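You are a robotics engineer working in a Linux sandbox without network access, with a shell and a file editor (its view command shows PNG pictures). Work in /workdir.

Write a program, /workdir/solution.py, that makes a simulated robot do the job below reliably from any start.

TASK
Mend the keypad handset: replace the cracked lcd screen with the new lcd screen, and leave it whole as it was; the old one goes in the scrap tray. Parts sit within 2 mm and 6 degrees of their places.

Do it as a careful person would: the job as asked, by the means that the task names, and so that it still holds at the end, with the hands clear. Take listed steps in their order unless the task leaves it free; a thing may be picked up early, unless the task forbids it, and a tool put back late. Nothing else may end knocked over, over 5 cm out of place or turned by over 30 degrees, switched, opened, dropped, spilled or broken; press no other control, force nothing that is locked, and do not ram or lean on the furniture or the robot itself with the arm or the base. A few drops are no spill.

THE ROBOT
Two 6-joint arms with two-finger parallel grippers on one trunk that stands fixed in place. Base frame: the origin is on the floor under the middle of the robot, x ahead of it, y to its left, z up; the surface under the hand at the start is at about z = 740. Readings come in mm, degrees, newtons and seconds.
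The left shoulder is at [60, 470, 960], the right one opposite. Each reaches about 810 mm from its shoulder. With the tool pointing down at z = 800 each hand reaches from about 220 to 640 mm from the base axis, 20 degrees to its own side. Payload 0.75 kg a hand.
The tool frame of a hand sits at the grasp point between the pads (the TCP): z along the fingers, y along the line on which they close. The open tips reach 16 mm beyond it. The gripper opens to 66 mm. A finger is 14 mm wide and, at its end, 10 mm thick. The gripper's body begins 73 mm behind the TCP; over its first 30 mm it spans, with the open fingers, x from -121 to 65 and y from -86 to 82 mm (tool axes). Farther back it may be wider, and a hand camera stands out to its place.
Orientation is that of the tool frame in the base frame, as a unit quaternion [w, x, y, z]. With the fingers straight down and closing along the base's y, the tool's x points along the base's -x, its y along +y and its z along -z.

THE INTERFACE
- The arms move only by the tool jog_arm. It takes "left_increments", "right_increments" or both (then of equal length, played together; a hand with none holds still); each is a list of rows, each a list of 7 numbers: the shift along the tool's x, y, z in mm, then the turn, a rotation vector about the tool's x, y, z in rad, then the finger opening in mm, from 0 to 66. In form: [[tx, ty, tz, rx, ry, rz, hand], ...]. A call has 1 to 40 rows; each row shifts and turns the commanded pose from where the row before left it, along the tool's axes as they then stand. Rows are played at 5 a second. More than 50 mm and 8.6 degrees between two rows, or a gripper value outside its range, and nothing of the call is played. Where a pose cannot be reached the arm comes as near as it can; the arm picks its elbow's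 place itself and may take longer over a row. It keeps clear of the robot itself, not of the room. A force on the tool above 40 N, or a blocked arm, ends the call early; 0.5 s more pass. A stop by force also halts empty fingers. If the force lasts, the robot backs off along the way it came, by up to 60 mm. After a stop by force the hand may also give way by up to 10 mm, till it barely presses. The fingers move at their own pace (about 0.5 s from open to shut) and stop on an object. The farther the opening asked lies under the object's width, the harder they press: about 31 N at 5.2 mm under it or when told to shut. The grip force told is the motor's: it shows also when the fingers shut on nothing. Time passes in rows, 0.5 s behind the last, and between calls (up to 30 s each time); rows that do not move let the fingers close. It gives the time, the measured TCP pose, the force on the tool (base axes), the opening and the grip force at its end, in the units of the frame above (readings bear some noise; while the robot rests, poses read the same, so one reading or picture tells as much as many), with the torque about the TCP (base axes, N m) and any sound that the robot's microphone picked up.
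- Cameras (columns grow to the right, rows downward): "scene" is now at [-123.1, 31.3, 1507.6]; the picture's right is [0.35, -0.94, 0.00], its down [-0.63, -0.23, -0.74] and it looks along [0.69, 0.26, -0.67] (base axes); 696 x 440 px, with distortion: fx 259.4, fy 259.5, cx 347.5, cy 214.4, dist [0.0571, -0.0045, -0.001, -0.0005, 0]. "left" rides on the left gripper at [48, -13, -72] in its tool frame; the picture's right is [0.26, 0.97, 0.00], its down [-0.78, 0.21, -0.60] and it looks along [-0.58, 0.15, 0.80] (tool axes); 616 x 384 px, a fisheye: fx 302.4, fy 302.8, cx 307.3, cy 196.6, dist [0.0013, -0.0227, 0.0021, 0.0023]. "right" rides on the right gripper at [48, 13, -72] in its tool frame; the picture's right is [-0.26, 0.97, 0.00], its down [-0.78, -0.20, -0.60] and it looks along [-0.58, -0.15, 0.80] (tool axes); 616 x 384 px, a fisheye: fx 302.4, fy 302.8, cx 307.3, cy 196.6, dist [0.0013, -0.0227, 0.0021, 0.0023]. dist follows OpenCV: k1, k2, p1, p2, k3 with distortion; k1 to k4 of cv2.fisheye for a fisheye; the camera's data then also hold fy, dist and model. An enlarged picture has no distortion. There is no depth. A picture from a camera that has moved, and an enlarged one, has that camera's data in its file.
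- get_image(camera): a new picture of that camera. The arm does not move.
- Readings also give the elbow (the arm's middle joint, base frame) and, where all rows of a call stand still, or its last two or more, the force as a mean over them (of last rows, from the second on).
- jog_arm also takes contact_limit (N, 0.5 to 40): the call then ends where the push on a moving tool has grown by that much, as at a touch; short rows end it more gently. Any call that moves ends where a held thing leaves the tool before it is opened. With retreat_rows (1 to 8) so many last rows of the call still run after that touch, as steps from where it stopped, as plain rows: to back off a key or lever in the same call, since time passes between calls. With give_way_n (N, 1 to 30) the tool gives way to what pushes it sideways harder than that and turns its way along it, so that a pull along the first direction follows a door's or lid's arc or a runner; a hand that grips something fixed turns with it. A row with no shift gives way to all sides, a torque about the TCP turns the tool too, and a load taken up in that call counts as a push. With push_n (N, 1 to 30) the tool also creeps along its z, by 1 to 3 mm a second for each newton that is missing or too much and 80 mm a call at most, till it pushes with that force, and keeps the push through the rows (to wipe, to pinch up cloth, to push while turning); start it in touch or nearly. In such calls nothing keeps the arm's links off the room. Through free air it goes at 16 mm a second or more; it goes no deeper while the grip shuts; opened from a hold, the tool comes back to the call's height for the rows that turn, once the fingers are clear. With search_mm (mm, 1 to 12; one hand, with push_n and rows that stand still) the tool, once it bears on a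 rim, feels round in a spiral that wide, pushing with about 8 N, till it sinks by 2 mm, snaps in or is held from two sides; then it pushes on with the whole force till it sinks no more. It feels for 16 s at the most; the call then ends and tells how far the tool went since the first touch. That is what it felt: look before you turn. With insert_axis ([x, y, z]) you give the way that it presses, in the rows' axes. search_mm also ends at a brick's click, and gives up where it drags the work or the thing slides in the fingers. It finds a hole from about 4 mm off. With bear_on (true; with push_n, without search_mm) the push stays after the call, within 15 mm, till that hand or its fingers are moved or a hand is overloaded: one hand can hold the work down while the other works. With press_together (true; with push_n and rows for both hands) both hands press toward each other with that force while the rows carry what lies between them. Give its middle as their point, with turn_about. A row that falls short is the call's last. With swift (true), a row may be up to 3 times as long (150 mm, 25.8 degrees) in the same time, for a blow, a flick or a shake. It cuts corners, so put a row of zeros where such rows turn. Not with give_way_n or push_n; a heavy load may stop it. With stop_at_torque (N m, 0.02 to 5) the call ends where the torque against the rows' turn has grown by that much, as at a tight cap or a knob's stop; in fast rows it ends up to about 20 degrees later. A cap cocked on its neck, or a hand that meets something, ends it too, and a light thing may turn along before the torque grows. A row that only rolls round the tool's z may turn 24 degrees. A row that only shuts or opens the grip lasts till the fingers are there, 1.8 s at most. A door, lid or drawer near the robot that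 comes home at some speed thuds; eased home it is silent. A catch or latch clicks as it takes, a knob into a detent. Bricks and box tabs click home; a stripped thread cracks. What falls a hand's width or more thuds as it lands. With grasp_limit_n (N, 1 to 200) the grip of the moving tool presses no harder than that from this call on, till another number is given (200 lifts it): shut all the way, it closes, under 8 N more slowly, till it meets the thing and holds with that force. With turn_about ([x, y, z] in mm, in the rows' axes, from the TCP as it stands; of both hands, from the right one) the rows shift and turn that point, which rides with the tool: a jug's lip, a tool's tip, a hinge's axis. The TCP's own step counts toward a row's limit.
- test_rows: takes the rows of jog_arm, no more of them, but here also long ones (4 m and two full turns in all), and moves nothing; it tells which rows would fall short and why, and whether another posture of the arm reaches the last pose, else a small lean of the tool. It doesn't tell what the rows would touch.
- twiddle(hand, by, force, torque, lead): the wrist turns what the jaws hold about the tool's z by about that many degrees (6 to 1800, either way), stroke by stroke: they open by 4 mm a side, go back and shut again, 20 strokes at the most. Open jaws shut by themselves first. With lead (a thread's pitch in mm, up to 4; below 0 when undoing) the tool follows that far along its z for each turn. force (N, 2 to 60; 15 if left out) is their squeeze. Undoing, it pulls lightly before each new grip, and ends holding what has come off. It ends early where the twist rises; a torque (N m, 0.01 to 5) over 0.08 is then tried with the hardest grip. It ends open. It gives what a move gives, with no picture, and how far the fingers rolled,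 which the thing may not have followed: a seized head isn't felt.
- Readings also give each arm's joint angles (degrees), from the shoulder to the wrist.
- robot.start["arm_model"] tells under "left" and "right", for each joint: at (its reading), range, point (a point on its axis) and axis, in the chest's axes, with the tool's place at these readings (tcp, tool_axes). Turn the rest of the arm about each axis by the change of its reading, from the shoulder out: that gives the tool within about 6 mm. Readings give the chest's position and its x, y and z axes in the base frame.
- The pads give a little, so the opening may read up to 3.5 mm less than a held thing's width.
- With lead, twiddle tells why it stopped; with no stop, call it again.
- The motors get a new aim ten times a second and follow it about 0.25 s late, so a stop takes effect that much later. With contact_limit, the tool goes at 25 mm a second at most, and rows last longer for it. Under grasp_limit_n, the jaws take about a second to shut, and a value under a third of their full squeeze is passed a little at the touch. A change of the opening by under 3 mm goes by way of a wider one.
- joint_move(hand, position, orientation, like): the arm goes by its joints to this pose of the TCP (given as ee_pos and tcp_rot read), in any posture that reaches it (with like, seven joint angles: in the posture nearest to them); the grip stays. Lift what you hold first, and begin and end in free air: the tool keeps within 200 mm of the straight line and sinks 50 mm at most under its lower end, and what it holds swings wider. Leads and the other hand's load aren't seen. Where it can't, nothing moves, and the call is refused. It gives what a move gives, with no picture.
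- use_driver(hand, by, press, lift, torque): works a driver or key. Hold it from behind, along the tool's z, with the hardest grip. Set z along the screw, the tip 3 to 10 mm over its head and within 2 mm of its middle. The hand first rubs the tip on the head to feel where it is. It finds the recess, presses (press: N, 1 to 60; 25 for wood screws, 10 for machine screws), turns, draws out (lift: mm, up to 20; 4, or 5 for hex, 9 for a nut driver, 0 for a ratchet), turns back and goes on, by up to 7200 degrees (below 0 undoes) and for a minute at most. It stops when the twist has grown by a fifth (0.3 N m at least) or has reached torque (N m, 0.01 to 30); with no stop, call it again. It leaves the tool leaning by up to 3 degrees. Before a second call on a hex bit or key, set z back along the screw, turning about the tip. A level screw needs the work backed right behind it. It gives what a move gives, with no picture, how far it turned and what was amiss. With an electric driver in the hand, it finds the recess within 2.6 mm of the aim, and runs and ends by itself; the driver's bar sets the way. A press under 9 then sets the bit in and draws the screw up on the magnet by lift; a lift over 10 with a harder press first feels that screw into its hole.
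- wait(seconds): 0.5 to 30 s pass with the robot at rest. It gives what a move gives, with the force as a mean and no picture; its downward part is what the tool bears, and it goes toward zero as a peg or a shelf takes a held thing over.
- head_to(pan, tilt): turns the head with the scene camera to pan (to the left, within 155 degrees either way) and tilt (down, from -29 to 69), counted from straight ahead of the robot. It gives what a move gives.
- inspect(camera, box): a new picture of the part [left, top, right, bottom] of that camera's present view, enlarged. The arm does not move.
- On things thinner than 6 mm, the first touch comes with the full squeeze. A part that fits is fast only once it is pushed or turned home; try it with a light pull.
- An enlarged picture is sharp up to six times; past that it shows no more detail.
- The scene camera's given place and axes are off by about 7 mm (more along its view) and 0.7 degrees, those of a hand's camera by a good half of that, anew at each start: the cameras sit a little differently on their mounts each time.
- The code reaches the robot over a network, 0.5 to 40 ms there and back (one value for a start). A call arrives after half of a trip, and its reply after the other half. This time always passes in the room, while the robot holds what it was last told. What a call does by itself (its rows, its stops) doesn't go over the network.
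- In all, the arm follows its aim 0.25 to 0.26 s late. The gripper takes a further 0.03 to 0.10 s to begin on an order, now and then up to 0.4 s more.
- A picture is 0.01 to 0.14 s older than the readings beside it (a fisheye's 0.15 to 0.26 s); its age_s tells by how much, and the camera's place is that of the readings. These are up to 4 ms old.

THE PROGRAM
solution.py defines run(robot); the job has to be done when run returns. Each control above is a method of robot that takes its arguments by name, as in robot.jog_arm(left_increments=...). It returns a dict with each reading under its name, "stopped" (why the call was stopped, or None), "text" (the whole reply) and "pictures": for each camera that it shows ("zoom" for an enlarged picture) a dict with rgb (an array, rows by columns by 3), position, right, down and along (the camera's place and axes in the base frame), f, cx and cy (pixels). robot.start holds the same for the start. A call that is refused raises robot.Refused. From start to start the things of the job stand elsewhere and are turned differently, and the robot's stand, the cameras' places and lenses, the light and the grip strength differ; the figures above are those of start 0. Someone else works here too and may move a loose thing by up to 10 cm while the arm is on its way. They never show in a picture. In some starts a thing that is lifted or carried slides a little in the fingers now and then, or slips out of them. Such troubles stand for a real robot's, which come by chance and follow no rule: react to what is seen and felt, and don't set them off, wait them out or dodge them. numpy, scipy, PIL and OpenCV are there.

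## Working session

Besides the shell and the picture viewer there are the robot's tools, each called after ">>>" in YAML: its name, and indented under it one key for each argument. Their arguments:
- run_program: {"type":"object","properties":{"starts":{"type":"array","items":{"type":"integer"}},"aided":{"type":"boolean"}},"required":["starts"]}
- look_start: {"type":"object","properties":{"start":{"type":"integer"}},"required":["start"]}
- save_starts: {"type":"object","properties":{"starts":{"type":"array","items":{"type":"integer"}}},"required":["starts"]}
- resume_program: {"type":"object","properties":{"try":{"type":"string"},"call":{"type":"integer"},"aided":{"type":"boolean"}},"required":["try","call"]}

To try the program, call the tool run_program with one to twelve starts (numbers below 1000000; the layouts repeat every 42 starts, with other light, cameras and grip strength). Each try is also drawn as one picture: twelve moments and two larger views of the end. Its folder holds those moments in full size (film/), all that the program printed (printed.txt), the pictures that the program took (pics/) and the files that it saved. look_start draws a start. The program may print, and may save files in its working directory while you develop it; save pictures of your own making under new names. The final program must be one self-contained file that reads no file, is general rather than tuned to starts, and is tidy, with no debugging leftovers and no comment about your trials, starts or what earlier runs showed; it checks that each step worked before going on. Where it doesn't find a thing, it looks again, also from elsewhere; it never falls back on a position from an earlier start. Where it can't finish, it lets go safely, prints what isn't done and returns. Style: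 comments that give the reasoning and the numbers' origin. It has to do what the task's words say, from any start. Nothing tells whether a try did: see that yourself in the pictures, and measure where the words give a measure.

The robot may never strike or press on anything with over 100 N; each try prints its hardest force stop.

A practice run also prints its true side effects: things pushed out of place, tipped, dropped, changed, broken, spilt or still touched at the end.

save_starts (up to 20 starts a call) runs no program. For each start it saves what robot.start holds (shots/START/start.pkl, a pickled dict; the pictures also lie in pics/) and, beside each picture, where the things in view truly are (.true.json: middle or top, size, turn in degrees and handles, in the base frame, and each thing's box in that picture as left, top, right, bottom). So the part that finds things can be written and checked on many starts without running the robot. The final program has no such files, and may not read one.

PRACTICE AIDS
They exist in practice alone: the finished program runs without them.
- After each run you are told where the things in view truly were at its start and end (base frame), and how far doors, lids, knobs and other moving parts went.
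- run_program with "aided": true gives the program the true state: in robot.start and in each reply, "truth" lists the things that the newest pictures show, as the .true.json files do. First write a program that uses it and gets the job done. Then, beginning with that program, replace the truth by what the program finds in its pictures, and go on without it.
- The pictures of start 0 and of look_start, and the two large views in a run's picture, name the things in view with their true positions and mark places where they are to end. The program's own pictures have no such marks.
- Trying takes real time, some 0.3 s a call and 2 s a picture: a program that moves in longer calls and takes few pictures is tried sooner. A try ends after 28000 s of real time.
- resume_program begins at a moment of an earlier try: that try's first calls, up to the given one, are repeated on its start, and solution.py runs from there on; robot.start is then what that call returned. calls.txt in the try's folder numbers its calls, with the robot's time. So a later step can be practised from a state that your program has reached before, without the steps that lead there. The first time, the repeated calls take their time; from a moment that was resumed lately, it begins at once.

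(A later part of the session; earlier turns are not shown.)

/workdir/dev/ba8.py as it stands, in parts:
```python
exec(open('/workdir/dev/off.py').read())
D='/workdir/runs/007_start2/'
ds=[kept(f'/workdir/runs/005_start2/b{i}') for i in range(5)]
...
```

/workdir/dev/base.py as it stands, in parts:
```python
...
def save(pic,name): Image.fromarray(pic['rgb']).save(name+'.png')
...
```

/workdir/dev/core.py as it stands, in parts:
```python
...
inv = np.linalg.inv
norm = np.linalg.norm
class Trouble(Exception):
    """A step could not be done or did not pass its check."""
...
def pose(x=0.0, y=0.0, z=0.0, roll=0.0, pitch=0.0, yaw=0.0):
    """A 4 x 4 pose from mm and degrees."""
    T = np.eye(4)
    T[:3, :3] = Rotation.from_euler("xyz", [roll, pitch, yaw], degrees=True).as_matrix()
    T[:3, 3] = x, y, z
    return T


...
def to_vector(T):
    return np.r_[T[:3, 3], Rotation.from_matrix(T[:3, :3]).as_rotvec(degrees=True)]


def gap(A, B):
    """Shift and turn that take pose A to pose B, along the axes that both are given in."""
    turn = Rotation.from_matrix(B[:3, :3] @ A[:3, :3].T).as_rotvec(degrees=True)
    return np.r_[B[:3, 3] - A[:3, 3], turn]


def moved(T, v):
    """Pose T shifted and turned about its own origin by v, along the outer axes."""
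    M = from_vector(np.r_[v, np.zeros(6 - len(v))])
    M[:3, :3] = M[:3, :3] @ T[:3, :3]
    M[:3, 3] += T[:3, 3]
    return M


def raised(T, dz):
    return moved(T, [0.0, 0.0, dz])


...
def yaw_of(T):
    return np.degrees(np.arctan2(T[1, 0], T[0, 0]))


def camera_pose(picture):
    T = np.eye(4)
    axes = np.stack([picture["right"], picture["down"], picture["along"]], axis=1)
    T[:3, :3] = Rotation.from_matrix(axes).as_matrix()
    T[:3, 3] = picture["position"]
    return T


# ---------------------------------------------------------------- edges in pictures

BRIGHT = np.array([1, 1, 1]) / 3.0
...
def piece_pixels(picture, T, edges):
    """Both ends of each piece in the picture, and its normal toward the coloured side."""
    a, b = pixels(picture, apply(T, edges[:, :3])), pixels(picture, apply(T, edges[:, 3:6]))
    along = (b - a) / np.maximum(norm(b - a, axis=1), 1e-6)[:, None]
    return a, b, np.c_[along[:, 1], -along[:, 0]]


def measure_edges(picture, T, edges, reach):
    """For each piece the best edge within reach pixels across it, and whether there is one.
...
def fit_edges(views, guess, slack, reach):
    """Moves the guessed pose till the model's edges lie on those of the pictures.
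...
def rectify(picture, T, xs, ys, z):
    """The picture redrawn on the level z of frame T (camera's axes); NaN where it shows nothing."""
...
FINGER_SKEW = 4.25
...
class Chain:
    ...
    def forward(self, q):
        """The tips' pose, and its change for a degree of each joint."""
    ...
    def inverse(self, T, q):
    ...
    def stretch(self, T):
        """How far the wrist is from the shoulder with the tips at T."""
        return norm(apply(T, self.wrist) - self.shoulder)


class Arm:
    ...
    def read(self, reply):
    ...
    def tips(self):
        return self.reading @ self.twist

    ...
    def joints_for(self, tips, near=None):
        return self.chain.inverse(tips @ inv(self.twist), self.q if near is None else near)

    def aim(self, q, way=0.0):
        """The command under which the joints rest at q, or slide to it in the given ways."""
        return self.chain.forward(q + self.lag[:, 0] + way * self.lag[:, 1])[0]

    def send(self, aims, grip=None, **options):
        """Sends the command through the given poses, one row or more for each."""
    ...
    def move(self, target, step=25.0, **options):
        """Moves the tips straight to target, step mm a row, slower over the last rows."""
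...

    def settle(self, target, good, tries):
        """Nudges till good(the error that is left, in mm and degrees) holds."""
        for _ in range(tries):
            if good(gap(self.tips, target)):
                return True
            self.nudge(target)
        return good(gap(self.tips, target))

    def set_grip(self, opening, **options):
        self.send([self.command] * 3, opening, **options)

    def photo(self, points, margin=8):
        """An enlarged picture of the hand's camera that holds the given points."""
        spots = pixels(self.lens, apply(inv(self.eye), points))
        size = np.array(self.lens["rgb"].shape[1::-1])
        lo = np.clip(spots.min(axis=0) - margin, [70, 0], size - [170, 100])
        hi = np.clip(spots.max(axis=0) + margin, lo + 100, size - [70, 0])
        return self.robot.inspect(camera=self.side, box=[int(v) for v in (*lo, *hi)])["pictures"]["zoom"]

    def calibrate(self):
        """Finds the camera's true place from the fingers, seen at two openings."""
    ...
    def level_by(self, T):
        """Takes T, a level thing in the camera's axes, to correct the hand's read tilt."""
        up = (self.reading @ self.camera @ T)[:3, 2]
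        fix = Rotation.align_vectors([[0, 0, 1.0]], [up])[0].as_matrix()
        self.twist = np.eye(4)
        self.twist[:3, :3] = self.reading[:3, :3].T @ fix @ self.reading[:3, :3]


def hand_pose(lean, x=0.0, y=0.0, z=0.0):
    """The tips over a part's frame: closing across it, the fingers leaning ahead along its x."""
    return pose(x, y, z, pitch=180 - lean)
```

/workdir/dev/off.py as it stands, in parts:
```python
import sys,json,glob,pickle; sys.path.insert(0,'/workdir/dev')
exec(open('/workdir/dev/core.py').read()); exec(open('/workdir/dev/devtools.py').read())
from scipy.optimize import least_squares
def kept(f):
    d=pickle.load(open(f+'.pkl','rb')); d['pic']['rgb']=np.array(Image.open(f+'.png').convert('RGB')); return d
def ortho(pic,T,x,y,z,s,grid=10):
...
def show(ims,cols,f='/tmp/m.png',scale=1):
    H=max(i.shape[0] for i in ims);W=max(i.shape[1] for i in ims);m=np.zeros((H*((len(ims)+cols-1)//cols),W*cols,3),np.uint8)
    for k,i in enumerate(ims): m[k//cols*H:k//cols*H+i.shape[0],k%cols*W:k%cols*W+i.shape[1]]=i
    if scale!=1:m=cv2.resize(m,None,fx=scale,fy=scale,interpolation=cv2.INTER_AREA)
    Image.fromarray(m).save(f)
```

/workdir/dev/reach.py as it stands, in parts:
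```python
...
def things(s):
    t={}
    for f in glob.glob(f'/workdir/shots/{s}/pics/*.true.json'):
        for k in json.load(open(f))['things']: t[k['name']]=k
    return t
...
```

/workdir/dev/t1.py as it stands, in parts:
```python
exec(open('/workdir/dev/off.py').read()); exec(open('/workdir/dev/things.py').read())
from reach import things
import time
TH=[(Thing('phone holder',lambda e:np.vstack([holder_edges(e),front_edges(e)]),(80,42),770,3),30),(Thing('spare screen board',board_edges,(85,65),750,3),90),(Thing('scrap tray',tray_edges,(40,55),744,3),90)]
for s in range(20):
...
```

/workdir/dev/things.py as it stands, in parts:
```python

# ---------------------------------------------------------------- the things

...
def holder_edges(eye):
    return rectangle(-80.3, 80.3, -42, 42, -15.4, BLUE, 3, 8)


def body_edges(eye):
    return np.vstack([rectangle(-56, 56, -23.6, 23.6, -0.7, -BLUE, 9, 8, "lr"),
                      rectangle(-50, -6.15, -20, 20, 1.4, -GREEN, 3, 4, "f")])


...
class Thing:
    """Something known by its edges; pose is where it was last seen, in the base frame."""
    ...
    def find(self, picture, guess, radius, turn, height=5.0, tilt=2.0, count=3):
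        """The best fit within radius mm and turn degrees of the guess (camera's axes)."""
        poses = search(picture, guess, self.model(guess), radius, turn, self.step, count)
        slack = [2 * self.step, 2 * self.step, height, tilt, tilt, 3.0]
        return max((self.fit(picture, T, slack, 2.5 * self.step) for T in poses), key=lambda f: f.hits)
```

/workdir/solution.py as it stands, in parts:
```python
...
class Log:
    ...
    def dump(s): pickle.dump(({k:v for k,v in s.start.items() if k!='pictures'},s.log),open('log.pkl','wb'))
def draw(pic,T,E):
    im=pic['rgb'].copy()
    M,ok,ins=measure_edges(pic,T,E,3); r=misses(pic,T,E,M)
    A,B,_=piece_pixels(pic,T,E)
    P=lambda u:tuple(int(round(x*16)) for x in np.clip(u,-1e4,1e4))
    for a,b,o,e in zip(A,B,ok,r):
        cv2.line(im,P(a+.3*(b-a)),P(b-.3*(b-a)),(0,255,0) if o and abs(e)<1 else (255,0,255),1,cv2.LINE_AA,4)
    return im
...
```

```bash
cd /workdir; cat >> dev/things.py <<'EOF'


class Phone(Thing):
    """The phone's body in its holder; once learnt, the signs on the keys sharpen its pose."""

    def __init__(self):
        super().__init__("phone holder", lambda eye: np.vstack([holder_edges(eye), body_edges(eye)]),
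                         (80, 42), TABLE + 30, 3.0)
        self.signs = None

    def fit(self, picture, guess, slack, reach=2.0):
        fit = super().fit(picture, guess, slack, reach)
        if self.signs is None or picture["f"] < 2 * norm(guess[:3, 3]):
            return fit
        views = [(picture, self.model), (picture, lambda T: self.signs)]
        fine = max((fit_edges(views, fit.T @ pose(x), np.minimum(slack, [1, 1, 1, 0.3, 0.3, 0.5]), 0.5)
                    for x in (0, -0.8, 0.8)), key=lambda f: f.hits)
        fit.T, fit.spread, fit.signs = fine.T, fine.spread, fine.hits - fit.hits
        return fit

    def learn_signs(self, picture, T):
        xs, ys = np.arange(-48, -9, 0.1), np.arange(-17, 17, 0.1)
        grey = rectify(picture, T, xs, ys, 7.0).mean(axis=2)
        on_key = (np.abs((xs + 32.4) % 8 - 4) < 2.7)[:, None] & (np.abs((ys + 6.15) % 12.3 - 6.15) < 4)
        white = on_key & (grey > np.nanpercentile(grey[on_key], [30, 99]).mean())
        pieces = []
        for contour in cv2.findContours(white.astype(np.uint8), cv2.RETR_LIST, cv2.CHAIN_APPROX_NONE)[0]:
            points = np.c_[xs[contour[:, 0, 1]], ys[contour[:, 0, 0]], np.full(len(contour), 7.0)]
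            pieces += [np.r_[a, b, -BRIGHT] for a, b in zip(points[::16], points[8::16]) if norm(a - b) > 0.7]
        if len(pieces) < 20:
            return
        edges = np.array(pieces)
        spots, found, _ = measure_edges(picture, T, edges, 3.0)
        a, b, _ = piece_pixels(picture, T, edges)
        rays = np.c_[(spots - [picture["cx"], picture["cy"]]) / picture["f"], np.ones(len(edges))] @ T[:3, :3]
        eye = inv(T)[:3, 3]
        shift = eye + rays * ((7.0 - eye[2]) / rays[:, 2:]) - (edges[:, :3] + edges[:, 3:6]) / 2
        self.signs = (edges + np.c_[shift, shift, np.zeros((len(edges), 3))])[found]


class Part(Thing):
    """A part of the phone. It lies at place in the frame of site, or sits at held in the fingers."""

    def __init__(self, name, edges, half, site, place, seat, grip_height, clear):
        super().__init__(name, edges, half, None, 1.0)
        self.site, self.place, self.seat = site, place, seat
        self.grip_height, self.clear = grip_height, clear
        self.width = 2 * half[1]
        self.held = None

    def hand(self, lean):
        corner = 4.9 * np.sin(np.radians(lean - FINGER_SKEW))
        return hand_pose(lean, corner * 0.8, 0, self.grip_height + corner * 0.7)
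EOF
sed -i 's/^# ---------------------------------------------------------------- the things/&\n\nTABLE = 740.0\n/' dev/things.py
cat > dev/job.py <<'EOF'


# ---------------------------------------------------------------- the job

def note(*words, **things):
    pass


def levelled(T):
    return pose(*T[:3, 3], yaw=yaw_of(T))


def lean_for(arm, T, least=FINGER_SKEW):
    """The least lean of the fingers with which the arm reaches frame T, up to 30 mm above it."""
    for lean in np.arange(least, 60):
        if arm.chain.stretch(T @ hand_pose(lean, z=30)) < 590:
            break
    return lean


class Job:
    def __init__(self, robot):
        self.robot = robot
        self.left, self.right = Arm(robot, "left"), Arm(robot, "right")
        self.phone = Phone()
        self.board = Thing("spare screen board", board_edges, (85, 65), TABLE + 10, 3.0)
        self.tray = Thing("scrap tray", tray_edges, (40, 55), TABLE + 4, 3.0)
        self.front = Part("front", front_edges, (57.9, 25.2), self.phone, pose(), pose(), 1.8, 4.5)
        self.bezel = Part("bezel", bezel_edges, (25.2, 20.3), self.phone, pose(24), pose(24), 2.2, 3.5)
        self.old = Part("cracked screen", lcd_edges, (23, 18), self.phone, pose(24), None, 1.5, 3.5)
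        self.new = Part("new screen", lcd_edges, (23, 18), self.board, pose(-44, 28, 3), pose(24), 1.6, 3.5)

    # ---- looking

    def stand_aside(self, arm):
        if arm.tips[2, 3] < TABLE + 150:
            arm.move(raised(arm.tips, 60), step=15)
        arm.move(hand_pose(FINGER_SKEW, 300, 330 if arm is self.left else -330, TABLE + 240), step=40)

    def survey(self, *sites):
        for arm in (self.left, self.right):
            self.stand_aside(arm)
        for pan, tilt, y in [(-5, 54, -50), (-20, 50, -250), (15, 50, 200)]:
            self.robot.head_to(pan=pan, tilt=tilt)
            picture = self.robot.inspect(camera="scene", box=[128, 81, 568, 359])["pictures"]["zoom"]
            eye, missing = camera_pose(picture), []
            for site in sites:
                fit = site.find(picture, inv(eye) @ pose(450, y, site.level), 380, 80, 0.5, 0.3)
                note("survey", site, fit, picture, eye)
                if fit.share > 0.45 and fit.hits >= 16:
                    site.pose = levelled(eye @ fit.T)
                else:
                    missing.append(site)
            sites = missing
            if not sites:
                return
        raise Trouble(f"the {sites[0].name} was not found")

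    def travel(self, arm, target, grip=None):
        way = gap(arm.tips, target)
        if norm(way[:2]) > 25:
            height = max(target[2, 3], self.phone.pose[2, 3] + 32)
            if arm.tips[2, 3] < height - 6:
                arm.move(raised(arm.tips, height - arm.tips[2, 3]), step=12)
            if height > target[2, 3] + 6:
                arm.move(raised(target, height - target[2, 3]), grip=grip)
        arm.move(target, grip=grip)

    def accept(self, arm, site, fit):
        if fit.hits < 14 or fit.share < 0.35 or fit.spread[:3].max() > 1.0:
            return False
        arm.level_by(fit.T)
        site.pose = arm.eye @ fit.T
        return True

    def look_around(self, arm, site):
        """Finds the site from high above its last known place, or else with the scene camera."""
        above = levelled(site.pose) @ pose(-20, 0, 130)
        way = above[:2, 3] - arm.chain.shoulder[:2]
        above = pose(*above[:3, 3], yaw=np.degrees(np.arctan2(way[1], way[0])) / 2)
        self.travel(arm, above @ hand_pose(lean_for(arm, above)))
        picture = self.robot.get_image(camera=arm.side)["pictures"][arm.side]
        for roll, pitch in [(0, 0), (0, 3), (0, -3), (3, 0), (-3, 0)]:
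            guess = inv(arm.eye) @ site.pose @ pose(roll=roll, pitch=pitch)
            fit = site.find(picture, guess, 150, 50, 8, 3)
            note("around", site, fit, picture, arm.eye)
            if fit.share > 0.5 and self.accept(arm, site, fit):
                return True
        return False

    def visit(self, arm, site, hand, grip=None):
        """Brings the tips to hand, a pose in the site's frame, and sees the site from there."""
        for attempt in range(5):
            self.travel(arm, site.pose @ hand, grip)
            picture = arm.photo(site.corners(site.pose, 10))
            fit = site.find(picture, inv(arm.eye) @ site.pose, 40, 10)
            note("visit", site, fit, picture, arm.eye)
            if self.accept(arm, site, fit):
                if arm.off(site.pose @ hand) < 15:
                    return picture
            elif attempt > 2 or not self.look_around(arm, site):
                self.survey(site)
        raise Trouble(f"the hand's camera does not find the {site.name}")

    def glance(self, arm, site):
        """A new picture after a short move, and the site's pose from it."""
        picture = arm.photo(site.corners(site.pose))
        fit = site.fit(picture, inv(arm.eye) @ site.pose, [1, 1, 1, 0.15, 0.15, 0.3])
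        note("glance", site, fit, picture, arm.eye)
        if not self.accept(arm, site, fit):
            raise Trouble(f"the {site.name} is no longer where it was")
        return picture

    def see_lying(self, arm, part, picture):
        guess = inv(arm.eye) @ part.site.pose @ part.place
        fit = part.find(picture, guess, 10, 15, 1.5, 1.5)
        note("lying", part, fit, picture, arm.eye, site=part.site)
        if fit.share < 0.55:
            raise Trouble(f"the {part.name} does not lie where it should")
        part.place = inv(part.site.pose) @ arm.eye @ fit.T

    def see_held(self, arm, part, picture, site):
        guess = inv(arm.camera) @ part.held
        fit = part.fit(picture, guess, [1.5, 0.5, 1.5, 3, 3, 2])
        if fit.share < 0.7:
            fits = [part.find(picture, guess @ pose(roll=roll, pitch=pitch), 8, 8, 3, 4, 1)
                    for roll, pitch in [(0, 0), (5, 0), (-5, 0), (0, 8), (0, -8), (0, 16), (0, -16)]]
            fit = max([fit] + fits, key=lambda f: f.hits)
        note("held", part, fit, picture, arm.eye, site=site)
        if fit.share < 0.45:
            raise Trouble(f"the {part.name} does not show between the fingers")
        part.held = arm.camera @ fit.T

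    # ---- handling

    def take(self, arm, part, lean):
        site, hand = part.site, part.hand(lean)
        picture = self.visit(arm, site, raised(levelled(part.place) @ hand, 35), part.width + 8)
        self.see_lying(arm, part, picture)
        if part is self.bezel and self.phone.signs is None:
            self.learn_signs(arm, picture)
        for attempt in range(3):
            arm.move(raised(levelled(site.pose @ part.place) @ hand, 9), step=8)
            self.see_lying(arm, part, self.glance(arm, site))
            target = levelled(site.pose @ part.place) @ hand
            arm.settle(raised(target, 7), lambda e: norm(e[:2]) < 1.3 and abs(e[5]) < 1, 4)
            arm.move(raised(target, 0.5), step=2.5)
            arm.settle(target, lambda e: norm(e[:2]) < 1.3 and abs(e[2]) < 0.5, 5)
            note("at grip", gap(target, arm.tips))
            arm.set_grip(0, grasp_limit_n=7)
            arm.set_grip(0, grasp_limit_n=200)
            note("gripped", gap(target, arm.tips), arm.opening)
            if -3.5 < arm.opening - part.width < 0.5:
                part.held = inv(arm.tips) @ site.pose @ part.place
                self.see_held(arm, part, self.glance(arm, site), site)
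                off = gap(hand, inv(part.held))
                note("hand off", off)
                if attempt == 2 or abs(off[2]) < 1.0 and norm(off[3:5]) < 2.5:
                    arm.move(raised(arm.tips, 8), step=2, free=False)
                    arm.move(raised(target, 30), step=8)
                    return
            part.held = None
            arm.set_grip(part.width + 8)
        raise Trouble(f"the fingers did not get hold of the {part.name}")

    def learn_signs(self, arm, picture):
        def model(T):
            bezel = self.bezel.model(T @ self.bezel.seat) + [24, 0, 0, 24, 0, 0, 0, 0, 0]
            return np.vstack([self.phone.model(T), bezel])
        fit = fit_edges([(picture, model)], inv(arm.eye) @ self.phone.pose, [1, 1, 1, 0.5, 0.5, 0.5], 1.0)
        self.phone.learn_signs(picture, fit.T)

    def let_go(self, arm, part, site, place):
        arm.set_grip(part.width + 6)
        part.held, part.site, part.place = None, site, place
        arm.move(raised(arm.tips, 8), step=2.5)
        arm.move(raised(arm.tips, 22), step=8)

    def park(self, arm, part, place):
        picture = self.visit(arm, self.board, raised(place, 42) @ inv(part.held))
        self.see_held(arm, part, picture, self.board)
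        target = self.board.pose @ place @ inv(part.held)
        arm.move(raised(target, 15), step=8)
        arm.settle(raised(target, 15), lambda e: norm(e[:2]) < 1.5, 3)
        arm.move(raised(target, -1.5), step=2, free=False)
        note("parked", gap(target, arm.tips))
        self.let_go(arm, part, self.board, place)
        self.see_lying(arm, part, self.glance(arm, self.board))

    def scrap(self, arm, part):
        way = self.tray.pose[:2, 3] - arm.chain.shoulder[:2]
        frame = pose(*self.tray.pose[:3, 3], yaw=np.degrees(np.arctan2(way[1], way[0])))
        hand = inv(self.tray.pose) @ frame @ hand_pose(lean_for(arm, frame, 10))
        self.see_held(arm, part, self.visit(arm, self.tray, raised(hand, 60)), self.tray)
        corners = part.corners(hand @ part.held)
        target = self.tray.pose @ moved(hand, [*-corners[:, :2].mean(axis=0), 2 - corners[:, 2].min()])
        arm.settle(raised(target, 30), lambda e: norm(e[:2]) < 3, 3)
        arm.move(target, step=5, free=False)
        place = levelled(inv(self.tray.pose) @ arm.tips @ part.held)
        place[2, 3] = 0
        self.let_go(arm, part, self.tray, place)
        self.see_lying(arm, part, self.visit(arm, self.tray, raised(hand, 60)))

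    def highest_corner(self, part, T):
        return part.corners(inv(part.seat) @ T)[:, 2].max()

    def seat(self, arm, part):
        phone = self.phone
        self.see_held(arm, part, self.visit(arm, phone, raised(part.seat, 32) @ inv(part.held)), phone)
        arm.move(raised(phone.pose @ part.seat @ inv(part.held), 10), step=8)
        self.see_held(arm, part, self.glance(arm, phone), phone)
        for hop in range(10):
            target = phone.pose @ part.seat @ inv(part.held)
            radial = target[:2, 3] - arm.chain.shoulder[:2]
            radial /= norm(radial)

            def lined_up(e):
                return (abs(e[:2] @ radial) < 0.6 and abs(e[0] * radial[1] - e[1] * radial[0]) < 0.25
                        and abs(e[2]) < 1.2 and abs(e[5]) < 0.25 and norm(e[3:5]) < 0.6)
            arm.settle(raised(target, part.clear), lined_up, 6)
            note("hover", gap(target, arm.tips))
            arm.move(raised(target, -2), step=1.5, free=False, rest=False)
            note("down", gap(target, arm.tips), arm.force)
            for _ in range(3):
                if gap(target, arm.tips)[2] < 0.5:
                    break
                arm.wiggle()
                note("wiggled", gap(target, arm.tips), arm.force)
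            self.see_held(arm, part, self.glance(arm, phone), phone)
            at = inv(phone.pose) @ arm.tips @ part.held
            if at[2, 3] < 0.6:
                break
        self.let_go(arm, part, phone, levelled(at))
        self.see_lying(arm, part, self.glance(arm, phone))

    def press(self, arm, part, lean):
        opening = 34.6 if part is self.bezel else 39
        arm.set_grip(opening)
        target = self.phone.pose @ levelled(part.place) @ hand_pose(lean, z=5.1 if part is self.bezel else 5.8)
        arm.move(raised(target, 4), step=8)
        arm.settle(raised(target, 3), lambda e: norm(e[:2]) < 0.8, 4)
        arm.sounds = ""
        for depth in range(2, 50, 4):
            arm.send([arm.aim(arm.joints_for(raised(target, -depth)), [0, 1, 1, 0, 0, 0])] * 2)
            note("press", depth, gap(target, arm.tips), arm.force, arm.sounds)
            if arm.sounds:
                break
        arm.move(raised(target, 25), step=8)
        self.see_lying(arm, part, self.glance(arm, self.phone))

    def mend(self):
        right, left, phone = self.right, self.left, self.phone
        self.survey(phone, self.board, self.tray)
        right.calibrate()
        self.look_around(right, phone)
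        lean = lean_for(right, phone.pose @ pose(24))
        note("lean", lean, to_vector(right.twist))
        self.take(right, self.front, lean)
        self.park(right, self.front, pose(2, -35, 4.9))
        self.take(right, self.bezel, lean)
        self.park(right, self.bezel, pose(40, 28, -5))
        if lean_for(left, phone.pose @ pose(24)) < 17:
            self.stand_aside(right)
            left.calibrate()
            self.look_around(left, phone)
            self.take(left, self.old, lean_for(left, phone.pose @ pose(24)))
            self.scrap(left, self.old)
            self.stand_aside(left)
        else:
            self.take(right, self.old, lean)
            self.scrap(right, self.old)
        for part in (self.new, self.bezel, self.front):
            self.take(right, part, lean)
            self.seat(right, part)
            if part is not self.new:
                self.press(right, part, lean)
        self.stand_aside(right)


def run(robot):
    Job(robot).mend()
EOF
python3 - <<'EOF'
s=open('/workdir/dev/core.py').read()
s=s.replace('''    def settle(self, target, good''','''    def off(self, target):
        return norm(target[:3, 3] - self.tips[:3, 3])

    def wiggle(self):
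        """Rocks the wrist to and fro, so that the tips sweep about a millimetre each way."""
        q = self.chain.inverse(self.command, self.q)
        self.send([self.chain.forward(q + [0, 0, 0, 0, turn, 0])[0] for turn in (0.4, 0.4, -0.4, -0.4, 0, 0)])

    def settle(self, target, good''')
open('/workdir/dev/core.py','w').write(s)
EOF
cat > dev/hook.py <<'EOF'


# ---------------- dev only
import pickle, traceback
from PIL import Image
np.set_printoptions(linewidth=200,formatter={'float':lambda x:'%.2f'%x})
class Log:
    def __init__(s,robot):
        s.robot=robot; s.start=robot.start; s.Refused=robot.Refused; s.log=[]
    def __getattr__(s,n):
        f=getattr(s.robot,n)
        def g(**kw):
            r=f(**kw)
            d={k:v for k,v in r.items() if k not in('pictures',)}
            s.log.append((n,kw,d))
            for l in r['text'].split('\n'):
                if l.startswith('heard') or 'stopped' in l: note('   >>',l)
            return r
        return g
_N={'n':0,'pic':None,'lines':[],'robot':None}
def note(*w,site=None):
    c=len(_N['robot'].log)
    if len(w)==5 and isinstance(w[2],Fit):
        what,th,fit,pic,eye=w
        if pic is not _N['pic']:
            _N['pic']=pic; _N['n']+=1; _N['fits']=[]
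            Image.fromarray(pic['rgb']).save('k%03d.jpg'%_N['n'],quality=97)
        _N['fits'].append((what,th.name,fit.T,th.model(fit.T)))
        pickle.dump(dict(pic={k:v for k,v in pic.items() if k!='rgb'},fits=_N['fits'],eye=eye,call=c),open('k%03d.pkl'%_N['n'],'wb'))
        T=eye@fit.T if site is None else inv(site.pose)@eye@fit.T
        line='%d k%d %s %s %d/%d+%d %s'%(c,_N['n'],what,th.name,fit.hits,fit.shown,getattr(fit,'signs',0),to_vector(T))
    else: line='%d   '%c+' '.join(str(x) for x in w)
    _N['lines'].append(line)
_run=run
def run(robot):
    robot=Log(robot); _N['robot']=robot
    try: _run(robot)
    except Exception:
        _N['lines'].append(traceback.format_exc()); print(traceback.format_exc()[-500:])
    finally:
        open('notes.txt','w').write('\n'.join(_N['lines'])+'\n')
        pickle.dump(({k:v for k,v in robot.start.items() if k!='pictures'},robot.log),open('log.pkl','wb'))
EOF
cat > dev/mk.sh <<'EOF'
#!/bin/bash
cd /workdir; cat dev/core.py dev/things.py dev/job.py "$@" > solution.py; python3 -c "import solution"
EOF
chmod +x dev/mk.sh; dev/mk.sh dev/hook.py
cat > dev/t2.py <<'EOF'
exec(open('/workdir/dev/off.py').read()); exec(open('/workdir/dev/things.py').read())
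D='/workdir/runs/007_start2/'
K=lambda n:kept(glob.glob(D+n+'_*.png')[0][:-4])
ph=Phone(); d=K('10'); f=ph.find(d['pic'],d['T'],40,10); print(f.hits,f.shown)
ph.learn_signs(d['pic'],f.T); print(len(ph.signs))
ims=[ortho(d['pic'],f.T,(-55,5),(-25,25),7,10,4)]
for n in ('10','12','21','37','03'):
    d=K(n); f=ph.find(d['pic'],d['T'],40,10); print(f.hits,f.shown,f.signs,f.spread)
    if n in('12','03'): ims.append(draw(d['pic'],f.T,np.vstack([ph.model(f.T),ph.signs])))
show(ims,3)
EOF
python3 dev/t2.py
```

```text
62 65
10
62 65 10 [0.03 0.02 0.09 0.07 0.06 0.04]
60 69 8 [0.03 0.03 0.07 0.07 0.06 0.05]
56 69 8 [0.03 0.03 0.07 0.07 0.07 0.06]
45 69 8 [0.04 0.03 0.09 0.09 0.07 0.07]
36 81 1 [0.08 0.11 0.08 0.19 0.09 0.04]
```

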